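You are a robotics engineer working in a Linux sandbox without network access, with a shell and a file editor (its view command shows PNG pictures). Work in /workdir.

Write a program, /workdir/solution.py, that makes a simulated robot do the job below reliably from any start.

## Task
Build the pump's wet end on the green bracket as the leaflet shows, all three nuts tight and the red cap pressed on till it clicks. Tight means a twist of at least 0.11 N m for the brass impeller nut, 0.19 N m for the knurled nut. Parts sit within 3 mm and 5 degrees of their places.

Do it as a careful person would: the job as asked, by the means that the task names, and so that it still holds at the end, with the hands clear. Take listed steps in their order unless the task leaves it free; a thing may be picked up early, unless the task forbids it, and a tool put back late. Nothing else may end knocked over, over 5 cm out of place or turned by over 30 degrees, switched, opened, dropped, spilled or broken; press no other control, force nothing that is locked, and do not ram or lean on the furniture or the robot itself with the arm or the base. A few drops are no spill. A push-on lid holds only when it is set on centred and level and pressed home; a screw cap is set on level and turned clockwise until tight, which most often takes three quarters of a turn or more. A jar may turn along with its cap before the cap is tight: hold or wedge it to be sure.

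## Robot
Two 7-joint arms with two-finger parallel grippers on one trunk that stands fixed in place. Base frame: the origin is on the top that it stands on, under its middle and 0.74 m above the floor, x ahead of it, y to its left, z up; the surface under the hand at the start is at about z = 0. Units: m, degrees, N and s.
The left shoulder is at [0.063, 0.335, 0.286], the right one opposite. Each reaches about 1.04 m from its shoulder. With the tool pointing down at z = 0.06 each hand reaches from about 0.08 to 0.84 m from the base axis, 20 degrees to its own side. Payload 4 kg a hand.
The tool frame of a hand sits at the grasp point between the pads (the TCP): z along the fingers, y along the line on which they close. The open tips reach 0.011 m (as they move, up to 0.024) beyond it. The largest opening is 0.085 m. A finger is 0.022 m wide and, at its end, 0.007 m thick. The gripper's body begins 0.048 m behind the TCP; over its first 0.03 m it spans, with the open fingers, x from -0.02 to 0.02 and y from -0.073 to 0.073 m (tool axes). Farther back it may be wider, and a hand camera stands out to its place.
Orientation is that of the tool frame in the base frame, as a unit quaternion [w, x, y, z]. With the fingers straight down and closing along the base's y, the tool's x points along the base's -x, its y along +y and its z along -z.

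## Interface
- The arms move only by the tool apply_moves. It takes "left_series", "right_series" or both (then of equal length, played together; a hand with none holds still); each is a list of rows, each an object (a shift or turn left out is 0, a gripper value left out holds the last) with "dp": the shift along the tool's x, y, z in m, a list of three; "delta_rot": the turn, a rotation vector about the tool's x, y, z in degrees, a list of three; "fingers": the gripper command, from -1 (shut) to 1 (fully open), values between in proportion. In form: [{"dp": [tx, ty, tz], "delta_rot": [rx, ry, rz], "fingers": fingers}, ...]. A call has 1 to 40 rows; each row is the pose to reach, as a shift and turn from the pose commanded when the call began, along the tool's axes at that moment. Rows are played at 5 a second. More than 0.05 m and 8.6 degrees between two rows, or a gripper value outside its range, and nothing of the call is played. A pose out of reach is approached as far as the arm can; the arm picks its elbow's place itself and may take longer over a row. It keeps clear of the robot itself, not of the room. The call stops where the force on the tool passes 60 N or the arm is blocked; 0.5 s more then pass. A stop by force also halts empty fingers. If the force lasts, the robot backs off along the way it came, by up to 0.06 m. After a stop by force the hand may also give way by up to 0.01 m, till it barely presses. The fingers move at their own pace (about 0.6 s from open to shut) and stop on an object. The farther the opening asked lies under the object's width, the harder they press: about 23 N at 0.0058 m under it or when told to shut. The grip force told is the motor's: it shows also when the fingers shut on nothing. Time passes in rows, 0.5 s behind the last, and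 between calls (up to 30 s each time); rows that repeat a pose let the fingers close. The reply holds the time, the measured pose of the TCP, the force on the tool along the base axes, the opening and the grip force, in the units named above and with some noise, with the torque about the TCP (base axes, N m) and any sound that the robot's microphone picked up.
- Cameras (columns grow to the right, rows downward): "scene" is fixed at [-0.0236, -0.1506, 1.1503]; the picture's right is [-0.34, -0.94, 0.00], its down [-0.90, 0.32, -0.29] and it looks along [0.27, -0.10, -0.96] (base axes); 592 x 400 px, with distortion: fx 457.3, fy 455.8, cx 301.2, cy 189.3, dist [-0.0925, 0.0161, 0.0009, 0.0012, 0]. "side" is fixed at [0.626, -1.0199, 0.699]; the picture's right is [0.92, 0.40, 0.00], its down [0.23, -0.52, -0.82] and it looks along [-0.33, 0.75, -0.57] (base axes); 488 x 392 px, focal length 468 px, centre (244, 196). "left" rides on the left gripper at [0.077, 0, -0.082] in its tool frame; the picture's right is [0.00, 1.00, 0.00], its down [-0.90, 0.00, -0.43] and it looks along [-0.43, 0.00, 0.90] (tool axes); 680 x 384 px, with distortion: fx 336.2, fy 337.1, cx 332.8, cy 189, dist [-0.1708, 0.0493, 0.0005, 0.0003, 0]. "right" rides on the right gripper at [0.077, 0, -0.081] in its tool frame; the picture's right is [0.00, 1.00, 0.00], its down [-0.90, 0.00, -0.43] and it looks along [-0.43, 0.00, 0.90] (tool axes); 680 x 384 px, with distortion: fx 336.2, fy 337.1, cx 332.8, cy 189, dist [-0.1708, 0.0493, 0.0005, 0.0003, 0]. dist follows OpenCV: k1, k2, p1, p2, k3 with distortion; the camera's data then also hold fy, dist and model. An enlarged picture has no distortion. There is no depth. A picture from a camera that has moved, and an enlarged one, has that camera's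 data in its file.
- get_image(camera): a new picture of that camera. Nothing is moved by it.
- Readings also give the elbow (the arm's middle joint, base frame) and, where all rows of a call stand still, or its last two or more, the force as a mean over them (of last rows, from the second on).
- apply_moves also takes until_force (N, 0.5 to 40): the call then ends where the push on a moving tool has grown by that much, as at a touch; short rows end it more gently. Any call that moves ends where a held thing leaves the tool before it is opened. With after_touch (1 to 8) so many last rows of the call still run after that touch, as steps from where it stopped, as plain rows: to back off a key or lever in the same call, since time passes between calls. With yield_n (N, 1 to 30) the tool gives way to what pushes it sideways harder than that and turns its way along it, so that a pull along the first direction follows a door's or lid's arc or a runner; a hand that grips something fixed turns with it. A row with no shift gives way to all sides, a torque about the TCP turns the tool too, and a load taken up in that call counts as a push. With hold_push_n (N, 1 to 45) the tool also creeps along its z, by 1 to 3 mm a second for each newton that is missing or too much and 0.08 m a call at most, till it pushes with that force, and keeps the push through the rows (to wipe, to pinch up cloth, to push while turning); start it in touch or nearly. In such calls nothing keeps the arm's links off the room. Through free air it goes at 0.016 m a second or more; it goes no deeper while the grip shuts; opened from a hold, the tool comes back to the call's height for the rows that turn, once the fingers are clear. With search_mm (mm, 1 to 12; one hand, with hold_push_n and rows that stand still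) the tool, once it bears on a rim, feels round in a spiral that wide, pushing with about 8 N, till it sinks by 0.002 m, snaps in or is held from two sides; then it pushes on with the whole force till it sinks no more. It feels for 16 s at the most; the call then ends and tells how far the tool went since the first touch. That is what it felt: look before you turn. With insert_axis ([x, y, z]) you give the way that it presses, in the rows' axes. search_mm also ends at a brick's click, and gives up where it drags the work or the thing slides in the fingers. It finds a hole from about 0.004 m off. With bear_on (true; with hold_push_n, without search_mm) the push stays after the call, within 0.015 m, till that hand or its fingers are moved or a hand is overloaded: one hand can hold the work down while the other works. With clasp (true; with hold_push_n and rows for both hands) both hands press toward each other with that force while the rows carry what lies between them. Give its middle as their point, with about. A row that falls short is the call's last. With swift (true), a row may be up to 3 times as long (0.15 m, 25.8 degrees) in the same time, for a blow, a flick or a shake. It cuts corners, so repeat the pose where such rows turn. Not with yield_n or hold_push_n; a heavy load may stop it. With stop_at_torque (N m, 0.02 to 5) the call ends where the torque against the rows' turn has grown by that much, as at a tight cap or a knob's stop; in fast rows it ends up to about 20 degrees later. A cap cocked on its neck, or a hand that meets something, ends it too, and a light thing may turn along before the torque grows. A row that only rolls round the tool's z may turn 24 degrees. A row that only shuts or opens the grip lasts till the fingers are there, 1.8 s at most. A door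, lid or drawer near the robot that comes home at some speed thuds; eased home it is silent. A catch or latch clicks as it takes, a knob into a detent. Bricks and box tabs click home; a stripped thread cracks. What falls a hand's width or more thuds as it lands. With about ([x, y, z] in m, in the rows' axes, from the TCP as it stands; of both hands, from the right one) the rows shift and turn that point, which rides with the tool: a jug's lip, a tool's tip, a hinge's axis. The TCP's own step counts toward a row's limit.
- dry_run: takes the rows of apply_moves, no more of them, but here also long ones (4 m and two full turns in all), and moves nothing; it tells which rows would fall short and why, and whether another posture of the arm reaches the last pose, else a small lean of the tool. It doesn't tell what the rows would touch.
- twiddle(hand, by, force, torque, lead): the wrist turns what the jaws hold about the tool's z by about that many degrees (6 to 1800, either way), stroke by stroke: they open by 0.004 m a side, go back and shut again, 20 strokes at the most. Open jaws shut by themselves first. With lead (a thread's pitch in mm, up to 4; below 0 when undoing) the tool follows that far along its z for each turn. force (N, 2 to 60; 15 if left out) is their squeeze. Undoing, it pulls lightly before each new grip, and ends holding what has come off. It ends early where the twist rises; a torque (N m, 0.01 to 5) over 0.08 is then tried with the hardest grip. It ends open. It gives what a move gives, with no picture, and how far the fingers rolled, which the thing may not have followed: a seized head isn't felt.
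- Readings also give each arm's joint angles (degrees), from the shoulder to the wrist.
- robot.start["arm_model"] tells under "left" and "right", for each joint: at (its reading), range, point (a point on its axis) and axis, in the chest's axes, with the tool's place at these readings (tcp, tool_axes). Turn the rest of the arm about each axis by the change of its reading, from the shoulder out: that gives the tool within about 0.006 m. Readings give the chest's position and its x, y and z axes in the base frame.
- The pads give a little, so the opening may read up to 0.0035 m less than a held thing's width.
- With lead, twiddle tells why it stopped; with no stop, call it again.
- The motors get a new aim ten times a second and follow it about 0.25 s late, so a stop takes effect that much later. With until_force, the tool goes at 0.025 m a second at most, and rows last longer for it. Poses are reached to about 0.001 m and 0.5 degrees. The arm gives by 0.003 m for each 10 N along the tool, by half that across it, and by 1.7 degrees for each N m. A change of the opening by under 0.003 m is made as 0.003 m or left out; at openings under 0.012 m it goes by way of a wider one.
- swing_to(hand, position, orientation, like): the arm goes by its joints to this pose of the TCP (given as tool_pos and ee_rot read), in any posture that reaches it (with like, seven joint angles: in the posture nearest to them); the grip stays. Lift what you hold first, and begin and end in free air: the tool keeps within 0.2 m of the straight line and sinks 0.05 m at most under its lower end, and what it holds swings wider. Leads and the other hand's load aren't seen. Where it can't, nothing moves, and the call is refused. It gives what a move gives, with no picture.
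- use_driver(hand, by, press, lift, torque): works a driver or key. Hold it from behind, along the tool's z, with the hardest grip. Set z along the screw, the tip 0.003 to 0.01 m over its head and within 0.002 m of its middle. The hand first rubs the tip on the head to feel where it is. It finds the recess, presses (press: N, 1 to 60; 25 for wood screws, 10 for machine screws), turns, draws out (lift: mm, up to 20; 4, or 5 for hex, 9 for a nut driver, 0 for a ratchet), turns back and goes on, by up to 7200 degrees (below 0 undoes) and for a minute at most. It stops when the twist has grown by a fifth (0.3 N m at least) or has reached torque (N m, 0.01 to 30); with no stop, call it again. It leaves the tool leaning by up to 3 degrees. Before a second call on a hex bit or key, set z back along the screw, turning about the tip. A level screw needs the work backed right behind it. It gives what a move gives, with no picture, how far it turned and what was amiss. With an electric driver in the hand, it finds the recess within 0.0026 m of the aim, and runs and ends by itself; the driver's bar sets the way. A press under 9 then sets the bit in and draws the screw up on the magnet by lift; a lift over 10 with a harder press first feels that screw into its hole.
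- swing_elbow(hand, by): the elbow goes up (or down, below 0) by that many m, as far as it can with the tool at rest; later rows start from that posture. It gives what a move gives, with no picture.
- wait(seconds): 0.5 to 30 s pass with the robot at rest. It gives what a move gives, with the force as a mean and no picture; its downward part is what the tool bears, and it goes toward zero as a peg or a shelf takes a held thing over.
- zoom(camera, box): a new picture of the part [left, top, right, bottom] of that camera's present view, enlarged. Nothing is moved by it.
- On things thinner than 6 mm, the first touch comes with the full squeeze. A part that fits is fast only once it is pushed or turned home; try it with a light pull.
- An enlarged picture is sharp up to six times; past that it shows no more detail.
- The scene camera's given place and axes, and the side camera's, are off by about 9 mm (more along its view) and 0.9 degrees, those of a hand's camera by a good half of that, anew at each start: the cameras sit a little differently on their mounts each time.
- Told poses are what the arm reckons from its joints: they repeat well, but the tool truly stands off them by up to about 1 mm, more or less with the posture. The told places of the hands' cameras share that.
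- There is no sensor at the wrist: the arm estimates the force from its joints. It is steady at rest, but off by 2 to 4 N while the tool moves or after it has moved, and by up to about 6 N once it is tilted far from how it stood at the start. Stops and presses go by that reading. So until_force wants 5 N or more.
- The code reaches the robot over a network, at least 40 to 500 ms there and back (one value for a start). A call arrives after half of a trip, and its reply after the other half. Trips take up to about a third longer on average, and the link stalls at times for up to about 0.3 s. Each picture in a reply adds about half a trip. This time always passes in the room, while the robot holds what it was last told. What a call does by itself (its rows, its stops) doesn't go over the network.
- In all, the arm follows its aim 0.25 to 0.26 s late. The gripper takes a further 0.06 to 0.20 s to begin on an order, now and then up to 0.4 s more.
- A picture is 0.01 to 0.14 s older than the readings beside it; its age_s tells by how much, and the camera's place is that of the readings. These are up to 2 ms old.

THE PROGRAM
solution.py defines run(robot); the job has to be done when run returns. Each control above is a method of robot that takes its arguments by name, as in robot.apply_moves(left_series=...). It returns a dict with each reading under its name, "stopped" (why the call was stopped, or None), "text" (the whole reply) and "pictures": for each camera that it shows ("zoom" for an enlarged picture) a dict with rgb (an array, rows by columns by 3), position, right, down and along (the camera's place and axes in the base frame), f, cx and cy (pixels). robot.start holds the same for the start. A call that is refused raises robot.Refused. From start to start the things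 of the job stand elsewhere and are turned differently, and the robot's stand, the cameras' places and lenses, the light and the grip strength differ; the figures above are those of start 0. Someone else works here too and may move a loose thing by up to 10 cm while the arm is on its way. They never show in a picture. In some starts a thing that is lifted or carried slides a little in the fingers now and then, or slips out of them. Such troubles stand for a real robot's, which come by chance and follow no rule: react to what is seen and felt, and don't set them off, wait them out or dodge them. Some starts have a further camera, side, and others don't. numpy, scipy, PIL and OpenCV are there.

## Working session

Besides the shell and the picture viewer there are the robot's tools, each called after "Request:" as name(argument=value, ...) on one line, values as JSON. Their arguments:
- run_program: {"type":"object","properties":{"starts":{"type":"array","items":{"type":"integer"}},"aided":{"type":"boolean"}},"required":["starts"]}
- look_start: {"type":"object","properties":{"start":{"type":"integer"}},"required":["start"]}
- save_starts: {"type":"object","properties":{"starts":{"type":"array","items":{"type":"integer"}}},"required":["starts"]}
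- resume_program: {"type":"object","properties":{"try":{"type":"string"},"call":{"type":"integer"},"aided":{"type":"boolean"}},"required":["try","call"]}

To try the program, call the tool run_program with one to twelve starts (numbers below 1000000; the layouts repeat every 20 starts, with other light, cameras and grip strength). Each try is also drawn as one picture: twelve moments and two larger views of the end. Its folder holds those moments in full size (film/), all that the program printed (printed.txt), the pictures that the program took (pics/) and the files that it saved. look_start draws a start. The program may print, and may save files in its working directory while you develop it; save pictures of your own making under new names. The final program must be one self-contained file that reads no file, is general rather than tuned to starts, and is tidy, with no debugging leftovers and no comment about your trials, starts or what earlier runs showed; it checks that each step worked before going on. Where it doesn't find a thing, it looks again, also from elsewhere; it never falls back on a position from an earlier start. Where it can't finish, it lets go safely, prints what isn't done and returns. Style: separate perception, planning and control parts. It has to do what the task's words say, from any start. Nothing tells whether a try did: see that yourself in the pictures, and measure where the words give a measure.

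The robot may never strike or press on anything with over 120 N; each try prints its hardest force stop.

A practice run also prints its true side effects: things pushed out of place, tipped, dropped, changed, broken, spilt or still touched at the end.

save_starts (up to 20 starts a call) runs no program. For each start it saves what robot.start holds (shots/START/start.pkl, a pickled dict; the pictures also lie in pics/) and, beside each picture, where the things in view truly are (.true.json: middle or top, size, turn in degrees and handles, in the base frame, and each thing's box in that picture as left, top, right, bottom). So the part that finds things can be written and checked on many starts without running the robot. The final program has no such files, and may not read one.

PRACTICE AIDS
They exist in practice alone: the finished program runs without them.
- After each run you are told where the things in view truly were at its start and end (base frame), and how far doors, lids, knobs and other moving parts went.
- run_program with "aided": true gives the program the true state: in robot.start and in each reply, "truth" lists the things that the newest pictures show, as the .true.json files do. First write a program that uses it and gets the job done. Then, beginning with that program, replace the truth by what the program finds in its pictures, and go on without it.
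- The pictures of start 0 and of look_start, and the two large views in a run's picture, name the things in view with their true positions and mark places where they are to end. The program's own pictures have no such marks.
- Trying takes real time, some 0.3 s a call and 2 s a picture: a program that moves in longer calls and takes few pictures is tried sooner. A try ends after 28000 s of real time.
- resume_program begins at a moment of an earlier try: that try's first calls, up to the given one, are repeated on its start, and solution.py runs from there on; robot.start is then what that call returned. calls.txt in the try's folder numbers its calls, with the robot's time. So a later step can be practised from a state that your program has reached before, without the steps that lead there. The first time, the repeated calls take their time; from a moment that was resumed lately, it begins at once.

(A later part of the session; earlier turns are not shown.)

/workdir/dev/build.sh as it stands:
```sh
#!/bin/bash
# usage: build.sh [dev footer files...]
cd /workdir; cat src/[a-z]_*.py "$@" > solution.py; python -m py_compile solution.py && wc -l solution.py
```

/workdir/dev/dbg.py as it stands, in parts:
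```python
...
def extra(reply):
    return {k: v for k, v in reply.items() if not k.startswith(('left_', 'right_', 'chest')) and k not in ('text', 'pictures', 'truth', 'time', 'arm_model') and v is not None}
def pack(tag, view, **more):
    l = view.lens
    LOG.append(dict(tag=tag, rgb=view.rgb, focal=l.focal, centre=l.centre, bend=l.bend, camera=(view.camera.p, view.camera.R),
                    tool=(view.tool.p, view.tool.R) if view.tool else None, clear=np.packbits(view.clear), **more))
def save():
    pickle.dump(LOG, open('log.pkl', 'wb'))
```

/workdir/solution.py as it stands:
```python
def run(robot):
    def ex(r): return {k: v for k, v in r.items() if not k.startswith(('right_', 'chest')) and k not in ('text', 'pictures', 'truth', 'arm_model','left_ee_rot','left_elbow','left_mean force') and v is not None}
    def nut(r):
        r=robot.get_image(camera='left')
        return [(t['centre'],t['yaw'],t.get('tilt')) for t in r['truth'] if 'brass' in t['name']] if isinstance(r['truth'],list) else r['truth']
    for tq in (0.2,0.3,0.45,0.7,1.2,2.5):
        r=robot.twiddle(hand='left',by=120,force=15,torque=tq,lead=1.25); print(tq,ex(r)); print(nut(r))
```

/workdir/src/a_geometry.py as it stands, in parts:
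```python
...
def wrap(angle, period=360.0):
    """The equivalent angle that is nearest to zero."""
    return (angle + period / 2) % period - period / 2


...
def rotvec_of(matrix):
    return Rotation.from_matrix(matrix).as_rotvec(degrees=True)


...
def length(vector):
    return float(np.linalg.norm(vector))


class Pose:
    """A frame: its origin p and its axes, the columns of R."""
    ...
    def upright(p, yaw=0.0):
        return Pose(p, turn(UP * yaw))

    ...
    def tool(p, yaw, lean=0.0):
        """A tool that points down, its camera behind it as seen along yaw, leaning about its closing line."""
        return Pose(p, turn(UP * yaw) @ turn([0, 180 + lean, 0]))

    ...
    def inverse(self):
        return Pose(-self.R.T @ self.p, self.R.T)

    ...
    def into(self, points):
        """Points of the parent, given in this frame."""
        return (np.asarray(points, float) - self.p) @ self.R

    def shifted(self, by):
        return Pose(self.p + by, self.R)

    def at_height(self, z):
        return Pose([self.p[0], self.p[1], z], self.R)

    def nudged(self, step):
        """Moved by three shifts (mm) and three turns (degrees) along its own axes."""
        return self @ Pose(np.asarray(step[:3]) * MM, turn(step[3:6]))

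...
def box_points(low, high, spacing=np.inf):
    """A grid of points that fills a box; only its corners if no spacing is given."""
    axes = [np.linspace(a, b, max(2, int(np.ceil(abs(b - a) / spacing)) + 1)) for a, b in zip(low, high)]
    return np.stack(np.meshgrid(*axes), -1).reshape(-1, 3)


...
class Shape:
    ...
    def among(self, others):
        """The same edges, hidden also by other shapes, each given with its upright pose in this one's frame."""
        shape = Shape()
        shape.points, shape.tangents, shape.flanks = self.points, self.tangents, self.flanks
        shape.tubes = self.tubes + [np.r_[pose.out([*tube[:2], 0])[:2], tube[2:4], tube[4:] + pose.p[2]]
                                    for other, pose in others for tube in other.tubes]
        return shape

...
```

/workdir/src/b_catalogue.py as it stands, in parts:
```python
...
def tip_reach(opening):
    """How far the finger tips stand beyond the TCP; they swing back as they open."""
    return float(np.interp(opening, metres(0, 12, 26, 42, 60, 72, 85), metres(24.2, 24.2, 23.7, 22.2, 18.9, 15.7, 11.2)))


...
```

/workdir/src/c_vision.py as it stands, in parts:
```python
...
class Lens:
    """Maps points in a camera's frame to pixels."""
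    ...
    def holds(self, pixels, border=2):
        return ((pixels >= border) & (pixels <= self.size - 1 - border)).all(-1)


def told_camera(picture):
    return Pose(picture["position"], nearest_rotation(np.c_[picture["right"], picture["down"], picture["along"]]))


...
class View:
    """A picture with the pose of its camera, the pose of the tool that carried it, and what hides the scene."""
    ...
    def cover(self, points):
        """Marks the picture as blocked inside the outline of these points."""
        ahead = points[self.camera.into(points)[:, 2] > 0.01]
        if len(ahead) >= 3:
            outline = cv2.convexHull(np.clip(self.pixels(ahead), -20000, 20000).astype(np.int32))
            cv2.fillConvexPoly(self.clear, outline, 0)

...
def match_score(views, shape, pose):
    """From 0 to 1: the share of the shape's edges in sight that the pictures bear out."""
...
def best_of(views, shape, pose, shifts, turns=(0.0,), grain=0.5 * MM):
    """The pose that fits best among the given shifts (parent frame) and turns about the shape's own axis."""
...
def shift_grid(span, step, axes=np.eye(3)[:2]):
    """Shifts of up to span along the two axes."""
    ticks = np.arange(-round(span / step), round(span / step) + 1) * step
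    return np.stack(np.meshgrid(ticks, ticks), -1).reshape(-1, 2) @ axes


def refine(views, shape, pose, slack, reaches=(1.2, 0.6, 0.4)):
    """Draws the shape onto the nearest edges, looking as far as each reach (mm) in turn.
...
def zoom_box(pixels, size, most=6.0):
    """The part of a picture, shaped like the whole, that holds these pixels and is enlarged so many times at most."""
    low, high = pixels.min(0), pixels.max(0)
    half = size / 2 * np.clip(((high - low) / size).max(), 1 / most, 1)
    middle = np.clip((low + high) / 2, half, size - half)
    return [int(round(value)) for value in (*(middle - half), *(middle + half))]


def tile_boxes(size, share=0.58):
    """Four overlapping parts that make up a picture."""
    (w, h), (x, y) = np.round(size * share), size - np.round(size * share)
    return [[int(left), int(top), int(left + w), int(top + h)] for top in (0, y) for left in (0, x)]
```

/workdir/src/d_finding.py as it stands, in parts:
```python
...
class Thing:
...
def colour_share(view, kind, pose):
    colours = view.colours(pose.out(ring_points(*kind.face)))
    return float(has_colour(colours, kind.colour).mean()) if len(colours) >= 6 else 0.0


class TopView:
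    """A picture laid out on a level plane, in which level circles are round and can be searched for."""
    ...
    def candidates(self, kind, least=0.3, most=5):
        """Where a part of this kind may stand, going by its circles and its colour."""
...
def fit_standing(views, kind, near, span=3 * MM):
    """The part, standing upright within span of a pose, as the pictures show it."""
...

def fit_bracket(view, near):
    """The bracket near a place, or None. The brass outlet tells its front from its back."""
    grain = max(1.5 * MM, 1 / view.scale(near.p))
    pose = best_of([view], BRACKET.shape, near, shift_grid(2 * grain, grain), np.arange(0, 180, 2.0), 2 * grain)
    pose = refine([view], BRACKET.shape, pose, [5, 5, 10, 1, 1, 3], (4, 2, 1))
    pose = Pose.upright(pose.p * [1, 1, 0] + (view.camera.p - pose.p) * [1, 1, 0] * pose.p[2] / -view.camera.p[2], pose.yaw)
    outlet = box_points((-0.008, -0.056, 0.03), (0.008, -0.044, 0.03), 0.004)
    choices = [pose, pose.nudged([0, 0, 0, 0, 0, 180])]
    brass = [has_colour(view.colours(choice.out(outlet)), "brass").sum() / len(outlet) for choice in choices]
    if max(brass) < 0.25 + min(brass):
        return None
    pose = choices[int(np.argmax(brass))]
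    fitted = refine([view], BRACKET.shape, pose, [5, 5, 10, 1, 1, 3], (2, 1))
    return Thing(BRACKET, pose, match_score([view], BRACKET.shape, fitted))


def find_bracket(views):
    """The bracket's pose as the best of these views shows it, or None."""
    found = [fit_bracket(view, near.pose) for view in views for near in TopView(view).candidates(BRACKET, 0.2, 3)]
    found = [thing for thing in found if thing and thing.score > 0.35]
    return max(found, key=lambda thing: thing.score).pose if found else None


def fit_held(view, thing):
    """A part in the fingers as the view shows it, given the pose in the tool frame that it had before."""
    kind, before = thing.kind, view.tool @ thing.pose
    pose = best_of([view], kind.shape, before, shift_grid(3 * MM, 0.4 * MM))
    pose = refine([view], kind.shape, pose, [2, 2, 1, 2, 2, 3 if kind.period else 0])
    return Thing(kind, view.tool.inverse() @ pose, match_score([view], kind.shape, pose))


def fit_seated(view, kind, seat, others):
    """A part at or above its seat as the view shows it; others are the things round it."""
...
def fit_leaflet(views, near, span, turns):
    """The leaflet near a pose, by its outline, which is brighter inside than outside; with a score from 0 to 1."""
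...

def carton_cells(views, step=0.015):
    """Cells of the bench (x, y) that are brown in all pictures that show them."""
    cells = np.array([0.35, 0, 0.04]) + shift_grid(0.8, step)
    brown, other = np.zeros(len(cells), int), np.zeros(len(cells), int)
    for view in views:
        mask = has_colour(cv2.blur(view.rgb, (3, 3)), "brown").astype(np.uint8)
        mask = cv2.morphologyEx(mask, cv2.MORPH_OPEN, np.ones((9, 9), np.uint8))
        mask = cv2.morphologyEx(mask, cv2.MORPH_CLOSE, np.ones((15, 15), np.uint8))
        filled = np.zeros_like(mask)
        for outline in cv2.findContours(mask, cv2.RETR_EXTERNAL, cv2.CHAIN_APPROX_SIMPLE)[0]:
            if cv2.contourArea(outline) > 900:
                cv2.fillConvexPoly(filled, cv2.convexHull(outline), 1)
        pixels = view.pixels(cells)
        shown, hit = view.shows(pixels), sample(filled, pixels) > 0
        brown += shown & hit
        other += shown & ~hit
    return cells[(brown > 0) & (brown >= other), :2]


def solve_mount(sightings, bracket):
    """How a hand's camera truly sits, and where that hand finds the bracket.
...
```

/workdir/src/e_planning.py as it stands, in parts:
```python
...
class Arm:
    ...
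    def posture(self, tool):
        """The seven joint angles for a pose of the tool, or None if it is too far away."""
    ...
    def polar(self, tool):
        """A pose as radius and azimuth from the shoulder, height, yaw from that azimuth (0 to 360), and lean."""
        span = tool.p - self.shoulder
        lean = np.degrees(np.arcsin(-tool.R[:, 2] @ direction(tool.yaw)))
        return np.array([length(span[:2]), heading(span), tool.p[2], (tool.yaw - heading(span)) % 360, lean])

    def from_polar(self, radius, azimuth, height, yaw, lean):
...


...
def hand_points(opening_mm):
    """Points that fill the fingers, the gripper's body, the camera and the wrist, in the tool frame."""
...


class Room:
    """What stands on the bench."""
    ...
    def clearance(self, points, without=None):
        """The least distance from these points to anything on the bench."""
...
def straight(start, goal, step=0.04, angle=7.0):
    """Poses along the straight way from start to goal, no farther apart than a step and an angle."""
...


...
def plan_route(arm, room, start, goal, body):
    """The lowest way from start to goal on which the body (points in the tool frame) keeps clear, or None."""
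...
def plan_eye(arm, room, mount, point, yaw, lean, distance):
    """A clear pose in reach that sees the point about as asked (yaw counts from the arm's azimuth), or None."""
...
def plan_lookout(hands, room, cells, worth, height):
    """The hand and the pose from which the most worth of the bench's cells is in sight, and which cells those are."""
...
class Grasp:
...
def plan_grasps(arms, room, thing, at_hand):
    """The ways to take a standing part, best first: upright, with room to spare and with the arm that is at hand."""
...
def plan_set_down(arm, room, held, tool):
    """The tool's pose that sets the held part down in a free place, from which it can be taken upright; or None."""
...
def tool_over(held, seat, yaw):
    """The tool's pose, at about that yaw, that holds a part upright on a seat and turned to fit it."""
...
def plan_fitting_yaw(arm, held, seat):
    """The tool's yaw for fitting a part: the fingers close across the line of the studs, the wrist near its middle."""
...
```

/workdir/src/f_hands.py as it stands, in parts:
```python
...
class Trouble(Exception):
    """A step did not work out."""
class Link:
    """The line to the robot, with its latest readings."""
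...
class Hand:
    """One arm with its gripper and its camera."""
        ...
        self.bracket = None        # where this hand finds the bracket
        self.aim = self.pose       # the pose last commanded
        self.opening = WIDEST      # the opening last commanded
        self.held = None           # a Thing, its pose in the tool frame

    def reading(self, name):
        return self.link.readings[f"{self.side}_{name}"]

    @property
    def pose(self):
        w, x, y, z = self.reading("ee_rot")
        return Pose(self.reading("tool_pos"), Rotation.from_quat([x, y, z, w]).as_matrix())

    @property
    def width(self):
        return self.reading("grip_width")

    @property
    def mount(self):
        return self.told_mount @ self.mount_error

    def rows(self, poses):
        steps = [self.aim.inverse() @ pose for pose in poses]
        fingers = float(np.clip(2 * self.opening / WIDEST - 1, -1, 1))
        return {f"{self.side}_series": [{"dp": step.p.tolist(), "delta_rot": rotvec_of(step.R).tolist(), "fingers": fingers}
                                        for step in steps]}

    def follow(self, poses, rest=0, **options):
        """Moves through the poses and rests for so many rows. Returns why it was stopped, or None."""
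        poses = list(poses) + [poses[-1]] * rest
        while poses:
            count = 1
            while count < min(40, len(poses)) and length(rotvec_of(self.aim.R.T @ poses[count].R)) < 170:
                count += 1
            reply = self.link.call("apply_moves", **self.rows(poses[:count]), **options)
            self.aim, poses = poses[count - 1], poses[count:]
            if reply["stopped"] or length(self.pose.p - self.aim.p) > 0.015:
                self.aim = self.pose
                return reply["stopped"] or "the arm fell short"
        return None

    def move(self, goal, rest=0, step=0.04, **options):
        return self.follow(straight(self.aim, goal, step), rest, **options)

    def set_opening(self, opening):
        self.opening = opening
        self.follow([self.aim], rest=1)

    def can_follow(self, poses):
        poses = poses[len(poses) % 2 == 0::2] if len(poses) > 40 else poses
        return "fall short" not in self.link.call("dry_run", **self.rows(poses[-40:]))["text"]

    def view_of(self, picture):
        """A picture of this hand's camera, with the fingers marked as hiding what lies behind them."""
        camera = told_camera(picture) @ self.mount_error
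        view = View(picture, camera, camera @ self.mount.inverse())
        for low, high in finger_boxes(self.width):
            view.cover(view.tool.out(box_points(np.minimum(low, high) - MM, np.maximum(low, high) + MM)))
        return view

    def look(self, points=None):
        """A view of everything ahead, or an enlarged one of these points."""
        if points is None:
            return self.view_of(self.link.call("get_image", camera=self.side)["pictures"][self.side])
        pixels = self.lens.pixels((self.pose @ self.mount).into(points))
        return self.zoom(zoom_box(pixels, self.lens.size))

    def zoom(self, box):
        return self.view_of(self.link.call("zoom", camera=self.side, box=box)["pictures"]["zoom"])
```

```bash
cd /workdir; python - <<'EOF'
p='/workdir/src/f_hands.py'; s=open(p).read()
s=s.replace('''    def rows(self, poses):''','''    @property
    def body(self):
        """Points of the hand and of what it holds, in the tool frame."""
        if self.held:
            return np.vstack([hand_points(round(self.held.kind.grip_width / MM)), self.held.pose.out(self.held.kind.hull)])
        return hand_points(round(max(self.opening, self.width) / MM))

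    @property
    def load(self):
        """The pose of what it holds."""
        return self.pose @ self.held.pose

    def rows(self, poses):''')
old=s[s.index('    def follow('):s.index('    def view_of(')]
new='''    def follow(self, poses, rest=0, **options):
        """Moves through the poses and rests for so many rows. Returns why it was stopped, or None."""
        poses, stopped = list(poses) + [poses[-1]] * rest, None
        while poses and not stopped:
            count = 1
            while count < min(40, len(poses)) and length(rotvec_of(self.aim.R.T @ poses[count].R)) < 165:
                count += 1
            stopped = self.link.call("apply_moves", **self.rows(poses[:count]), **options)["stopped"]
            self.aim, poses = poses[count - 1], poses[count:]
            if any("out of reach" in name for name in self.link.readings):
                stopped = stopped or "the arm fell short"
        if stopped or "hold_push_n" in options:
            self.aim = self.pose
        if self.held and self.width < self.held.kind.grip_width / 2:
            name, self.held = self.held.kind.name, None
            raise Trouble(f"the {name} left the fingers")
        return stopped

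    def move(self, goal, rest=0):
        """A straight move through free air."""
        stopped = self.follow(straight(self.aim, goal), rest)
        if stopped:
            raise Trouble(stopped)

    def feel(self, goal, force, step=0.01):
        """A slow straight move that ends at a touch. Returns whether there was one."""
        return self.follow(straight(self.aim, goal, step), rest=1, until_force=force) is not None

    def settle(self, goal, within=0.4 * MM):
        """Goes to a pose and takes out what the arm lags or overshoots."""
        self.move(goal, rest=2)
        for _ in range(3):
            if length((self.pose.p - goal.p)[:2]) > within or length(rotvec_of(goal.R.T @ self.pose.R)) > 0.6:
                self.aim = self.pose
                self.move(goal, rest=2)

    def set_opening(self, opening):
        self.opening = opening
        self.follow([self.aim], rest=1)

    def let_go(self):
        kind, self.held = self.held.kind, None
        self.set_opening(min(WIDEST, kind.grip_width + 12 * MM))

    def swing(self, goal):
        """Goes by the joints to a pose high over everything, and into the posture with the elbow up."""
        x, y, z, w = Rotation.from_matrix(goal.R).as_quat()
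        stopped = self.link.call("swing_to", hand=self.side, position=goal.p.tolist(), orientation=[w, x, y, z],
                                 like=self.arm.posture(goal).tolist())["stopped"]
        self.aim = self.pose
        if stopped:
            raise Trouble(stopped)

    def can_follow(self, poses):
        """Whether the robot finds these poses in reach and clear of itself."""
        poses = poses[::-1][::len(poses) // 40 + 1][::-1]
        return "fall short" not in self.link.call("dry_run", **self.rows(poses))["text"]

    def twiddle(self, by, step):
        """Turns the nut between the fingers. Returns whether the twist rose to the step's torque."""
        stopped = self.link.call("twiddle", hand=self.side, by=float(by), force=15, torque=step.torque, lead=step.pitch)["stopped"]
        self.aim, self.opening, self.held = self.pose, self.width, None
        return "twist" in (stopped or "")

'''
s=s.replace(old,new)
s=s.replace('''        return self.zoom(zoom_box(pixels, self.lens.size))
''','''        return self.zoom(zoom_box(pixels, self.lens.size))

    def look_at(self, thing, margin=5 * MM):
        low, high = np.array([[-1, -1, 0], [1, 1, 0]]) * thing.kind.radius + [[0, 0, 0], [0, 0, thing.kind.height]]
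        return self.look(thing.pose.out(box_points(low - margin, high + margin)))
''')
open(p,'w').write(s)
EOF
cat > src/g_crew.py <<'EOF'
# ======================================================================================
# Control: getting about, and looking round the bench
# ======================================================================================

OVERHEAD = 0.5  # a height of the TCP at which a hand passes over everything


class Crew:
    """The two hands. One of them works while the other waits out of the way."""

    def __init__(self, robot):
        self.link = Link(robot)
        self.hands = {side: Hand(self.link, side) for side in SIDES}
        self.arms = {side: hand.arm for side, hand in self.hands.items()}
        self.room = Room(self.arms.values())
        self.active = None

    def overhead(self, hand, pose):
        """A pose high over the bench, on the side of a given one and away from the robot's trunk."""
        _, azimuth, _, yaw, _ = hand.arm.polar(pose)
        inward = hand.arm.sense
        return hand.arm.from_polar(0.36, inward * min(inward * azimuth, 55), OVERHEAD, np.clip(yaw, 30, 330), 0)

    def go(self, hand, goal, rest=0):
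        route = plan_route(hand.arm, self.room, hand.aim, goal, hand.body)
        stopped = hand.follow(route, rest) if route else "there is no clear way"
        if stopped:
            raise Trouble(stopped)

    def rise(self, hand):
        if self.room.leaflet:
            self.go(hand, self.overhead(hand, hand.aim))
        else:
            hand.move(Pose(self.overhead(hand, hand.aim).p, hand.aim.R))

    def park(self, hand):
        self.rise(hand)
        hand.swing(hand.arm.from_polar(0.36, -hand.arm.sense * 100, OVERHEAD, 180, 0))
        self.active = None

    def engage(self, hand, goal):
        """Makes this the working hand, its elbow well up, ready to go to a pose."""
        if self.active is hand and (hand.held or abs(hand.reading("joint angles")[2]) < 55):
            return
        if self.active is hand:
            self.rise(hand)
        elif self.active:
            self.park(self.active)
        self.active = hand
        hand.swing(self.overhead(hand, goal))

    def travel(self, hand, goal, rest=0):
        self.engage(hand, goal)
        self.go(hand, goal, rest)

    def turn_eye(self, hand, point, yaw, lean, distance):
        pose = plan_eye(hand.arm, self.room, hand.mount, point, yaw, lean, distance)
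        if pose is None:
            raise Trouble("there is no place to look from")
        self.travel(hand, pose, rest=4)


class Scout:
    """Finds out where things are, and enters them in the room."""

    def __init__(self, crew):
        self.crew, self.room, self.hands = crew, crew.room, list(crew.hands.values())
        self.fixed_views = []

    def map_bench(self):
        """Takes the arms out of the way and finds the bracket, the leaflet and the cartons."""
        pictures = self.crew.link.readings["pictures"]
        views = [hand.view_of(pictures[hand.side]) for hand in self.hands]
        views += [View(picture, told_camera(picture)) for name, picture in pictures.items() if name not in SIDES]
        for hand in self.hands:
            self.crew.park(hand)
        for name in [name for name in pictures if name not in SIDES]:
            picture = self.crew.link.call("get_image", camera=name)["pictures"][name]
            self.fixed_views.append(View(picture, told_camera(picture)))
        size = Lens(pictures["scene"]).size
        tiles = [self.crew.link.call("zoom", camera="scene", box=box)["pictures"]["zoom"] for box in tile_boxes(size)]
        bracket = find_bracket([View(tile, told_camera(tile)) for tile in tiles]) or find_bracket(views[:2]) or self.seek_bracket()
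        views = self.fixed_views + views[:2]
        leaflet, _ = fit_leaflet(views, bracket.nudged([0, 300, 0, 0, 0, 0]), 0.15, np.arange(-12, 13, 3))
        self.room.leaflet, _ = fit_leaflet(views, leaflet, 0.02, np.arange(-3, 4))
        self.room.bracket, self.room.cartons = bracket, carton_cells(self.fixed_views[:1], self.room.leaflet)

    def seek_bracket(self):
        for hand, azimuth in product(self.hands, (40, 0, -40)):
            pose = hand.arm.from_polar(0.45, hand.arm.sense * azimuth, OVERHEAD, 180, 15)
            self.crew.engage(hand, pose)
            hand.swing(pose)
            hand.move(hand.aim, rest=3)
            bracket = find_bracket([hand.zoom(box) for box in tile_boxes(hand.lens.size)])
            if bracket:
                return bracket
        raise Trouble("the bracket is nowhere to be seen")

    def bracket_shape(self, bracket):
        return BRACKET.shape.among([(thing.kind.shape, bracket.inverse() @ thing.pose) for thing in self.room.built])

    def calibrate(self, hand):
        """Looks at the bracket from several sides, to learn how the hand's camera sits and where the bracket is."""
        if hand.bracket:
            return
        near, sightings, span = self.room.bracket, [], 0.04
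        hand.opening = WIDEST
        for yaw, lean in ((180, 15), (115, -10), (245, -10), (180, -25), (140, 10), (220, 10), (90, 0), (270, 0)):
            self.crew.turn_eye(hand, near.out([0, 0, 0.06]), yaw, lean, 0.29)
            view = hand.look(near.out(box_points((-0.07 - span, -0.05 - span, 0), (0.07 + span, 0.05 + span, SHAFT_TOP))))
            seen = fit_bracket_closely(view, self.bracket_shape(near), near, span)
            if seen.score > 0.4:
                sightings.append((view.camera, view.camera.inverse() @ seen.pose))
                near, span = Pose.upright(seen.pose.p * [1, 1, 0], seen.pose.yaw), 0.015
            if len(sightings) >= 4:
                mount_error, bracket, miss = solve_mount(sightings, near)
                if miss < 0.6 * MM:
                    hand.mount_error, hand.bracket, self.room.bracket = mount_error, bracket, bracket
                    return
                sightings.pop(0)
        raise Trouble(f"the {hand.side} camera's views of the bracket do not agree")

    def mask(self, view):
        """Marks what hides the bench in a view."""
        width, depth, height = LEAFLET_SIZE * [0.51, 0.53, 1.02]
        corners = [(x, *rest) for x in (-width, width) for rest in ((-depth, 0), (depth, 0), (depth, height))]
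        view.cover(self.room.leaflet.out(np.vstack([np.linspace(a, b, 12) for a, b in product(corners, corners)])))
        view.cover(self.room.bracket.out(box_points(-PLATE_SIZE * [0.5, 0.5, 0], PLATE_SIZE * [0.5, 0.5, 1])))
        for thing in self.room.built:
            view.cover(thing.pose.out(thing.kind.hull))
        return view

    def missing(self, kind):
        """How many parts of a kind are neither built in nor known to stand on the bench."""
        known = self.room.built + self.room.loose + [hand.held for hand in self.hands if hand.held]
        return sum(step.kind is kind for step in STEPS) - sum(thing.kind is kind for thing in known)

    def identify(self, hand, guesses):
        """Takes an enlarged look at a place; returns the part that stands there, or None."""
        largest = max(guesses, key=lambda guess: guess.kind.radius)
        view = self.mask(hand.look_at(largest, 8 * MM))
        return recognise(view, guesses)

    def scan(self, hand, views):
        """Enters the parts that these views of the hand's camera show."""
        guesses = [guess for view in views for top in [TopView(self.mask(view))] for kind in PARTS for guess in top.candidates(kind)]
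        guesses.sort(key=lambda guess: -guess.score)
        while guesses:
            place = guesses[0].pose.p
            here = [guess for guess in guesses if length(guess.pose.p - place) < 12 * MM]
            guesses = [guess for guess in guesses if guess not in here]
            if all(length(thing.pose.p - place) > min(thing.kind.radius, 30 * MM) for thing in self.room.loose):
                thing = self.identify(hand, here)
                if thing:
                    self.enter(thing)

    def enter(self, thing):
        """Adds a part to the room. If that makes one too many, the one seen longest ago has been moved."""
        self.room.loose.append(thing)
        if self.missing(thing.kind) < 0:
            self.room.loose.remove(next(other for other in self.room.loose if other.kind is thing.kind))

    def survey(self, kinds, around):
        """Looks over the bench, outward from a place, until no part of these kinds is missing."""
        cells = self.room.bracket.out(shift_grid(0.8, 0.04)) * [1, 1, 0]
        reach = np.min([np.linalg.norm(cells[:, :2] - hand.arm.shoulder[:2], axis=1) for hand in self.hands], axis=0)
        x, y, _ = self.room.leaflet.into(cells).T
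        free = (y < 0) & ((np.abs(x) > LEAFLET_SIZE[0] / 2) | (y < -LEAFLET_SIZE[1] / 2))
        cells = cells[free & (y > -0.66) & (reach < 0.85) & (reach > 0.07) & (np.abs(x) < 0.72)]
        for height in (0.42, 0.3):
            worth = np.exp(-np.linalg.norm(cells - around, axis=1) / 0.2)
            for _ in range(9):
                if not any(self.missing(kind) > 0 for kind in kinds):
                    return
                hands = sorted(self.hands, key=lambda hand: hand is not self.crew.active)
                hand, pose, seen = plan_lookout(hands, self.room, cells, worth, height)
                if hand is None:
                    break
                self.calibrate(hand)
                hand.opening = WIDEST
                self.crew.travel(hand, pose, rest=4)
                self.scan(hand, [hand.zoom(box) for box in tile_boxes(hand.lens.size)])
                worth[seen] *= 0.02
EOF
cat > src/h_job.py <<'EOF'
# ======================================================================================
# Control: the job
# ======================================================================================

ATTEMPTS = 8


class Job:
    """Fetches the parts one by one and fits them."""

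    def __init__(self, robot):
        self.crew = Crew(robot)
        self.scout, self.room = Scout(self.crew), self.crew.room

    def prepare(self):
        self.scout.map_bench()
        self.scout.survey(PARTS, self.room.bracket.p)

    def do(self, step):
        for _ in range(ATTEMPTS):
            try:
                hand = self.fetch(step.kind)
                self.fit(hand, step)
                self.room.built.append(self.inspect(hand, step))
                return
            except Trouble as trouble:
                print(f"Trying the {step.kind.name} again: {trouble}.")
                self.recover()
        raise Trouble(f"the {step.kind.name} could not be fitted")

    def recover(self):
        hand = self.crew.active
        hand.move(hand.aim.at_height(max(hand.aim.p[2] + 0.02, 0.2)))
        if hand.held:
            self.set_down(hand)

    # ---- fetching ----

    def fetch(self, kind):
        """Returns a hand that holds a part of this kind upright."""
        if not any(thing.kind is kind for thing in self.room.loose):
            self.scout.survey([kind], (self.crew.active.pose if self.crew.active else self.room.bracket).p * [1, 1, 0])
        grasp = self.pick_up([thing for thing in self.room.loose if thing.kind is kind])
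        hand = self.crew.hands[grasp.side]
        if grasp.lean:
            self.pick_up([self.set_down(hand)], upright=True)
        return self.crew.active

    def choose_grasp(self, things, upright):
        """Brings a hand over one of the things, for the best grasp that the robot can make."""
        at_hand = self.crew.active.side if self.crew.active else None
        grasps = [grasp for thing in things for grasp in plan_grasps(self.crew.arms, self.room, thing, at_hand)]
        for grasp in sorted(grasps, key=lambda grasp: grasp.cost)[:40]:
            hand = self.crew.hands[grasp.side]
            self.scout.calibrate(hand)
            self.crew.engage(hand, grasp.hover)
            hand.opening = grasp.opening
            route = plan_route(hand.arm, self.room, hand.aim, grasp.hover, hand_points(85))
            if not (upright and grasp.lean) and route and hand.can_follow(route + [grasp.pose]):
                stopped = hand.follow(route, rest=4)
                if stopped:
                    raise Trouble(stopped)
                return hand, grasp
        raise Trouble("none is to be seen within reach")

    def pick_up(self, things, upright=False):
        hand, grasp = self.choose_grasp(things, upright)
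        thing, kind = grasp.thing, grasp.thing.kind
        seen = recognise(hand.look_at(thing, 8 * MM), [thing], span=6 * MM)
        self.room.loose.remove(thing)
        if seen:
            self.scout.enter(seen)
        self.scout.scan(hand, [hand.look()])
        if not seen or seen.kind is not kind:
            raise Trouble("it is no longer where it was")
        yaw = grasp.yaw + (wrap(seen.pose.yaw - grasp.yaw, 60) if kind is BRASS_NUT else 0)
        grasp = Grasp(seen, grasp.side, yaw, grasp.lean)
        if self.room.clearance(grasp.pose.out(hand.body), seen) < -MM:
            raise Trouble("something stands in the way")
        hand.settle(grasp.pose.shifted(UP * (kind.height - kind.grip_level + 0.008)), within=0.7 * MM)
        if hand.feel(grasp.pose, 8):
            raise Trouble("the fingers met something")
        hand.set_opening(0)
        self.room.loose.remove(seen)
        if abs(hand.width - kind.grip_width) > 4 * MM:
            hand.set_opening(grasp.opening)
            raise Trouble("the fingers missed it")
        hand.held = Thing(kind, hand.pose.inverse() @ seen.pose)
        hand.held.pose.p[1] = 0
        hand.move(grasp.hover)
        return grasp

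    def check_load(self, hand):
        """Looks how the part lies in the fingers."""
        seen = fit_held(hand.look_at(Thing(hand.held.kind, hand.load)), hand.held)
        if seen.score < 0.3:
            raise Trouble("it does not lie in the fingers as it should")
        hand.held = seen

    def set_down(self, hand):
        """Stands the held part in a free place."""
        goal = plan_set_down(hand.arm, self.room, hand.held, hand.pose)
        if goal is None:
            raise Trouble("there is no free place to set it down")
        self.crew.travel(hand, goal.shifted(UP * 0.02))
        hand.feel(goal.shifted(-UP * 3 * MM), 6, step=0.005)
        thing = Thing(hand.held.kind, Pose.upright(hand.load.p * [1, 1, 0], hand.load.yaw))
        hand.let_go()
        self.room.loose.append(thing)
        hand.move(hand.aim.shifted(UP * HOVER))
        return thing

    # ---- fitting ----

    def line_up(self, hand, step):
        """Holds the part just over its shaft or stud. Returns its seat, as measured from there, and the tool's yaw."""
        seat = hand.bracket @ step.seat
        top = max(SHAFT_TOP, *(thing.pose.p[2] + thing.kind.height for thing in self.room.built), 0)
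        yaw = plan_fitting_yaw(hand.arm, hand.held, seat)
        self.crew.travel(hand, tool_over(hand.held, seat.at_height(top + 0.012), yaw), rest=4)
        if step.kind is KNURLED_NUT:
            top = STUD_TOP
            hand.move(tool_over(hand.held, seat.at_height(top + 0.012), yaw), rest=3)
        self.check_load(hand)
        view = hand.look(hand.bracket.out(box_points((-0.07, -0.05, 0), (0.07, 0.05, SHAFT_TOP))))
        view.cover(hand.load.out(step.kind.hull))
        seat = refit_bracket(view, self.scout.bracket_shape(hand.bracket), hand.bracket) @ step.seat
        hand.settle(tool_over(hand.held, seat.at_height(top + 0.004), yaw))
        return seat, yaw

    def fit(self, hand, step):
        seat, yaw = self.line_up(hand, step)
        if step.pitch:
            self.screw_on(hand, step, seat, yaw)
        elif step.kind is CAP:
            self.press_on(hand, seat, yaw)
        else:
            self.slide_on(hand, seat, yaw)
        hand.move(hand.aim.at_height(max(0.175, hand.aim.p[2] + 0.03)), rest=4)

    def slide_on(self, hand, seat, yaw):
        """Lowers the part as far as the shaft lets the hand go, and lets it go there."""
        goal = tool_over(hand.held, seat.shifted(-UP * 1.5 * MM), yaw)
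        goal = goal.at_height(max(goal.p[2], SHAFT_TOP - PALM_BEHIND_TCP + 1.5 * MM))
        for _ in range(4):
            if not hand.feel(goal, 10) or hand.pose.p[2] < goal.p[2] + 3.5 * MM:
                hand.let_go()
                return
            hand.follow([hand.aim], rest=2, hold_push_n=9, search_mm=2)
            goal = hand.pose.at_height(goal.p[2])
        raise Trouble("it does not go down")

    def screw_on(self, hand, step, seat, yaw):
        hand.feel(tool_over(hand.held, seat, yaw), 6, step=0.004)
        gap, tight = hand.load.p[2] - seat.p[2], False
        for _ in range(5):
            tight = hand.twiddle(np.clip(360 * gap / (step.pitch * MM) + 90, 180, 1440), step)
            hand.move(hand.aim, rest=2)
            nut = fit_seated(hand.look_at(Thing(step.kind, seat), 0.012), step.kind, seat, self.room.built)
            gap = nut.pose.p[2] - seat.p[2]
            if tight:
                return
            hand.settle(Grasp(Thing(step.kind, seat.at_height(nut.pose.p[2])), hand.side, hand.pose.yaw, 0).pose)
        raise Trouble("it does not get tight")

    def press_on(self, hand, seat, yaw):
        hand.feel(tool_over(hand.held, seat.shifted(-UP * 0.005), yaw), 10, step=0.004)
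        hand.let_go()
        hand.move(Pose.tool(seat.p + UP * (CAP.height + 0.02 + tip_reach(0)), hand.pose.yaw))
        hand.set_opening(0.012)
        hand.feel(hand.aim.shifted(-UP * 0.04), 38, step=0.002)
        hand.move(hand.aim.shifted(UP * 0.015))
        hand.set_opening(WIDEST)

    def inspect(self, hand, step):
        seat = hand.bracket @ step.seat
        seen = fit_seated(hand.look_at(Thing(step.kind, seat), 0.012), step.kind, seat, self.room.built)
        return Thing(step.kind, seat)

    def stand_clear(self):
        hand = self.crew.active
        if hand:
            self.recover()
            self.crew.rise(hand)


def run(robot):
    job, left = Job(robot), list(STEPS)
    try:
        job.prepare()
        while left:
            job.do(left[0])
            left.pop(0)
    except Trouble as trouble:
        print(f"Stopping: {trouble}.")
    job.stand_clear()
    print("Not done: " + ", ".join(step.kind.name for step in left) + "." if left else "The wet end is built.")
EOF
python - <<'EOF'
p='/workdir/src/d_finding.py'; s=open(p).read()
s=s.replace('''def fit_bracket(view, near):''','''LOOK_ALIKES = ((CERAMIC, SPRING, KNURLED_NUT), (CHAMBER, DIFFUSER))


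def recognise(view, guesses, span=4 * MM):
    """The part that stands where the guesses say, be it of their kinds or one that looks like them; or None."""
    places = {guess.kind: guess.pose for guess in guesses[::-1]}
    for guess, family in product(guesses, LOOK_ALIKES):
        if guess.kind in family:
            places = {**dict.fromkeys(family, guess.pose), **places}
    fits = [fit_standing([view], kind, pose, span) for kind, pose in places.items()]
    fits = [fit for fit in fits if fit.score > 0.4 and colour_share(view, fit.kind, fit.pose) > 0.5]
    return max(fits, key=lambda fit: fit.score, default=None)


def fit_bracket(view, near):''')
s=s.replace('''def fit_held(''','''def fit_bracket_closely(view, shape, near, span):
    """The bracket within span of a pose, free to seem tilted and raised, as it does to a camera that sits askew."""
    pose = best_of([view], shape, near, shift_grid(span, span / 20), np.arange(-4, 5, 2), span / 15)
    pose = refine([view], shape, pose, [4, 4, 5, 1.5, 1.5, 2], (3, 2, 1.2, 0.6, 0.4))
    return Thing(BRACKET, pose, match_score([view], shape, pose))


def refit_bracket(view, shape, known):
    """The bracket's pose that puts the tip of its shaft where this view has it."""
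    pose = refine([view], shape, known, [1, 1, 0.5, 0.2, 0.2, 0.3])
    if match_score([view], shape, pose) < 0.35:
        return known
    return Pose.upright(pose.out(UP * SHAFT_TOP) * [1, 1, 0], pose.yaw)


def fit_held(''')
s=s.replace('''def carton_cells(views, step=0.015):
    """Cells of the bench (x, y) that are brown in all pictures that show them."""
    cells = np.array([0.35, 0, 0.04]) + shift_grid(0.8, step)
''','''def carton_cells(views, leaflet, step=0.03):
    """Cells of the bench (x, y) along the wall that are brown in the pictures that show them."""
    cells = leaflet.out(box_points((-0.9, -0.2, 0.06), (0.9, 0.1, 0.06), step)[::2])
''')
open(p,'w').write(s)
EOF
cat > dev/foot.py <<'EOF'
import sys, os
VERBOSE = True
_call = Link.call
def call(self, name, **a):
    t = time.time()
    r = _call(self, name, **a); self.count = getattr(self, 'count', 0) + 1
    if name in ('zoom', 'get_image'): return r
    if name == 'dry_run':
        if 'short' in r['text']: print(f'  #{self.count} dry', r['text'][:200])
        return r
    s = a.get('hand') or [k for k in a if k.endswith('_series')][0][:-7]
    o = {k: (round(v, 2) if isinstance(v, float) else v) for k, v in a.items() if not k.endswith('_series') and k not in ('hand', 'position', 'orientation', 'like')}
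    w, x, y, z = r[s+'_ee_rot']; P = Pose(r[s+'_tool_pos'], Rotation.from_quat([x, y, z, w]).as_matrix())
    e = {k: (v[:110] if isinstance(v, str) else v) for k, v in extra(r).items()}
    e.update({k: v for k, v in r.items() if 'out of reach' in k})
    e = {k: v for k, v in e.items() if 'joints allow' not in k}
    print(f"  #{self.count} t={r['time']} {name[:5]} {s[0]} n={len(a.get(s+'_series', []))} {o or ''} p={(P.p*1e3).round(1).tolist()} yaw={wrap(P.yaw):.1f} F={r[s+'_force']} w={r[s+'_grip_width']*1e3:.1f} q={np.round(r[s+'_joint angles']).astype(int).tolist()} {e or ''}")
    return r
Link.call = call
def show(t): return 'None' if t is None else f"{t.kind.name} {(t.pose.p*1e3).round(1).tolist()} yaw={wrap(t.pose.yaw):.1f} tilt={min(t.pose.tilt,180-t.pose.tilt):.1f} s={t.score:.2f}"
def P2(p): return (p.p, p.R)
def wrapf(name, after):
    f = globals()[name]
    def g(*a, **k):
        r = f(*a, **k); after(r, *a, **k); return r
    globals()[name] = g
def a_rec(r, view, guesses, *a, **k):
    print('  recognise', [(g.kind.name, round(g.score, 2)) for g in guesses], (guesses[0].pose.p[:2]*1e3).round().tolist(), '->', show(r))
    pack('rec', view, guesses=[(g.kind.name, P2(g.pose), g.score) for g in guesses], **(dict(kind=r.kind.name, pose=P2(r.pose), score=r.score) if r else {}))
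wrapf('recognise', a_rec)
def a_held(r, view, thing):
    print('  held', show(r), 'was', (thing.pose.p*1e3).round(1).tolist(), round(wrap(thing.pose.yaw), 1)); pack('held', view, kind=r.kind.name, pose=P2(view.tool @ r.pose), score=r.score, before=P2(thing.pose))
wrapf('fit_held', a_held)
def a_seat(r, view, kind, seat, others):
    print('  seated', show(r), 'off', ((r.pose.p-seat.p)*1e3).round(1).tolist()); pack('seated', view, kind=r.kind.name, pose=P2(r.pose), score=r.score, seat=P2(seat), others=[(o.kind.name, P2(o.pose)) for o in others])
wrapf('fit_seated', a_seat)
def a_cal(r, view, shape, near, span):
    print('  cal', show(r)); pack('cal', view, kind='bracket', pose=P2(r.pose), score=r.score, near=P2(near))
wrapf('fit_bracket_closely', a_cal)
def a_refit(r, view, shape, known):
    print('  refit', ((r.p-known.p)*1e3).round(2).tolist(), round(wrap(r.yaw-known.yaw), 2), round(match_score([view], shape, r), 2)); pack('refit', view, kind='bracket', pose=P2(r), known=P2(known))
wrapf('refit_bracket', a_refit)
wrapf('solve_mount', lambda r, *a: print('  mount', r[0].p*1e3, rotvec_of(r[0].R), 'bracket', r[1].p*1e3, round(wrap(r[1].yaw), 2), 'miss', round(r[2]*1e3, 2)))
def a_fb(r, views):
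    print('  find_bracket', None if r is None else (r.p*1e3, round(wrap(r.yaw), 1)))
    for v in views: pack('fb', v)
wrapf('find_bracket', a_fb)
def a_leaf(r, views, near, span, turns):
    print('  leaflet', r[0].p*1e3, round(wrap(r[0].yaw), 1), round(r[1], 2))
    if span > .1:
        for v in views: pack('leaf', v, near=P2(near))
wrapf('fit_leaflet', a_leaf)
wrapf('carton_cells', lambda r, *a: print('  cartons', len(r)))
_scan = Scout.scan
def scan(self, hand, views):
    for v in views: pack('scan', v, leaflet=P2(self.room.leaflet), bracket=P2(self.room.bracket))
    t = time.time(); _scan(self, hand, views)
    print('  scan', len(views), round(time.time()-t, 1), 's; missing', {k.name: self.missing(k) for k in PARTS if self.missing(k)})
Scout.scan = scan
_do = Job.do
def do(self, step):
    print(f'=== step {STEPS.index(step)} {step.kind.name} call {self.crew.link.count} real {time.time()-T0:.0f}')
    snapshot(self, STEPS.index(step))
    _do(self, step)
Job.do = do
def snapshot(job, i):
    r = job.room; th = lambda L: [(t.kind.name, P2(t.pose)) for t in L]
    pickle.dump(dict(i=i, count=job.crew.link.count, bracket=P2(r.bracket), leaflet=P2(r.leaflet), cartons=r.cartons, loose=th(r.loose), built=th(r.built), active=job.crew.active and job.crew.active.side,
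        hands={s: dict(lens=h.lens.__dict__, told_mount=P2(h.told_mount), mount_error=P2(h.mount_error), bracket=h.bracket and P2(h.bracket), aim=P2(h.aim), opening=h.opening) for s, h in job.crew.hands.items()}), open(f'state{i}.pkl', 'wb'))
_run = run
T0 = time.time()
def run(robot):
    global T0; T0 = time.time()
    try: _run(robot)
    except Exception: traceback.print_exc(file=sys.stdout)
    print('real', round(time.time()-T0)); save()
EOF
dev/build.sh dev/dbg.py dev/foot.py
```

```text
1665 solution.py
```

Request:
run_program(starts=[3])

```text
start 3: the program ran to its end; ended at 935 s after 718 calls; force stops 0; side effects: none; picture: runs/010_start3/film.png
truly, at the start (base frame, m): ceramic seal ring middle [0.455, 0.335, 0.005], turned 121.0 degrees; spring seal middle [0.498, 0.442, 0.008], turned -59.0 degrees; steel seal chamber middle [0.248, 0.34, 0.014], turned 121.0 degrees; impeller middle [0.372, 0.327, 0.011], turned -154.0 degrees; impeller middle [0.182, -0.021, 0.011], turned 35.0 degrees; impeller middle [0.453, 0.204, 0.011], turned 61.0 degrees; diffuser ring middle [0.147, 0.238, 0.013], turned -54.0 degrees; diffuser ring middle [0.31, -0.176, 0.013], turned 176.0 degrees; inlet cover middle [0.217, -0.349, 0.027], turned -174.0 degrees; brass impeller nut middle [0.247, -0.076, 0.008], turned -58.0 degrees; knurled nut middle [0.139, -0.213, 0.009], turned -172.0 degrees; knurled nut middle [0.507, -0.121, 0.009], turned 35.0 degrees; red dust cap middle [0.206, 0.152, 0.008], turned 171.0 degrees; leaflet middle [0.62, 0.151, 0.133], turned -90.0 degrees; diffuser carton middle [0.64, 0.63, 0.06], turned -86.0 degrees
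truly, at the end (base frame, m): ceramic seal ring middle [0.32, 0.099, 0.039], turned -163.0 degrees; spring seal middle [0.32, 0.1, 0.051], turned 148.0 degrees; steel seal chamber middle [0.32, 0.101, 0.048], turned -176.0 degrees; impeller middle [0.372, 0.327, 0.011], turned -154.0 degrees; impeller middle [0.32, 0.1, 0.071], turned 28.0 degrees; impeller middle [0.453, 0.204, 0.011], turned 61.0 degrees; diffuser ring middle [0.147, 0.238, 0.013], turned -54.0 degrees; diffuser ring middle [0.31, -0.176, 0.013], turned 176.0 degrees; inlet cover middle [0.217, -0.349, 0.027], turned -174.0 degrees; brass impeller nut middle [0.247, -0.076, 0.008], turned -58.0 degrees; knurled nut middle [0.139, -0.213, 0.009], turned -172.0 degrees; knurled nut middle [0.507, -0.121, 0.009], turned 35.0 degrees; red dust cap middle [0.206, 0.152, 0.008], turned 171.0 degrees
97 t=901.9 apply l n=19  p=[311.1, -175.6, 82.5] yaw=120.3 F=[-0.7, 0.2, -0.1] w=72.4 q=[43, 54, -41, 77, 36, 62, -29] 
  recognise [('diffuser ring', 0.77)] [310.0, -177.0] -> seal chamber [309.8, -175.9, -2.8] yaw=0.0 tilt=0.0 s=0.75
  recognise [('seal chamber', 0.77), ('diffuser ring', 0.75), ('spring seal', 0.31), ('knurled nut', 0.31)] [311.0, -179.0] -> seal chamber [309.8, -176.0, -2.6] yaw=0.0 tilt=0.0 s=0.75
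  recognise [('brass nut', 0.63)] [247.0, -76.0] -> brass nut [247.1, -76.7, -0.3] yaw=31.8 tilt=0.0 s=0.52
  recognise [('brass nut', 0.46), ('spring seal', 0.34)] [255.0, -90.0] -> None
  recognise [('spring seal', 0.34)] [294.0, -186.0] -> None
  recognise [('spring seal', 0.3)] [295.0, -172.0] -> None
  scan 1 4.0 s; missing {'diffuser ring': 1}
Trying the diffuser ring again: it is no longer where it was.
  #705 t=905.3 apply l n=3  p=[311.4, -175.3, 197.1] yaw=120.2 F=[-0.8, -0.3, 0.0] w=72.4 q=[42, 47, -45, 68, 32, 77, -25] 
  #706 t=908.4 apply l n=10  p=[267.8, 35.5, 497.6] yaw=128.9 F=[-0.7, -1.3, 0.3] w=72.4 q=[20, 14, -51, 60, 12, 111, -15] 
  #707 t=914.4 swing l n=0  p=[-2.6, 684.7, 500.0] yaw=-80.2 F=[0.0, -0.4, 0.6] w=72.4 q=[-95, 9, 7, 61, -1, 110, 2] 
  #708 t=923.6 swing r n=0  p=[267.0, -34.7, 500.2] yaw=108.8 F=[0.5, 1.3, -0.1] w=85.3 q=[52, 9, -3, 61, 1, 110, -127] 
  #710 t=928.0 apply r n=18  p=[147.3, 239.1, 86.8] yaw=134.8 F=[0.3, 2.4, 0.7] w=72.4 q=[77, 48, -7, 75, 7, 57, -131] 
  recognise [('diffuser ring', 0.75)] [146.0, 237.0] -> seal chamber [146.4, 237.6, -2.8] yaw=0.0 tilt=0.0 s=0.70
  recognise [('seal chamber', 0.79), ('diffuser ring', 0.7), ('spring seal', 0.35), ('brass nut', 0.34)] [148.0, 237.0] -> seal chamber [146.4, 237.6, -2.7] yaw=0.0 tilt=0.0 s=0.71
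  recognise [('spring seal', 0.33)] [132.0, 231.0] -> None
  recognise [('spring seal', 0.3)] [154.0, 253.0] -> None
  scan 1 1.7 s; missing {'diffuser ring': 2}
Trying the diffuser ring again: it is no longer where it was.
  #716 t=930.9 apply r n=3  p=[147.2, 238.4, 201.1] yaw=134.8 F=[-0.2, 2.6, 1.0] w=72.4 q=[77, 41, -9, 66, 6, 73, -131] 
Stopping: the diffuser ring could not be fitted.
  #717 t=931.8 apply r n=1  p=[147.1, 238.4, 221.0] yaw=134.8 F=[0.4, 2.2, 1.4] w=72.4 q=[77, 40, -9, 64, 6, 76, -130] 
  #718 t=935.0 apply r n=12  p=[266.5, -35.4, 500.0] yaw=109.0 F=[0.7, 3.3, 0.3] w=72.4 q=[55, 8, 0, 62, 0, 110, -126] 
Not done: diffuser ring, impeller, diffuser ring, impeller, brass nut, inlet cover, knurled nut, knurled nut, red cap.
real 561
```

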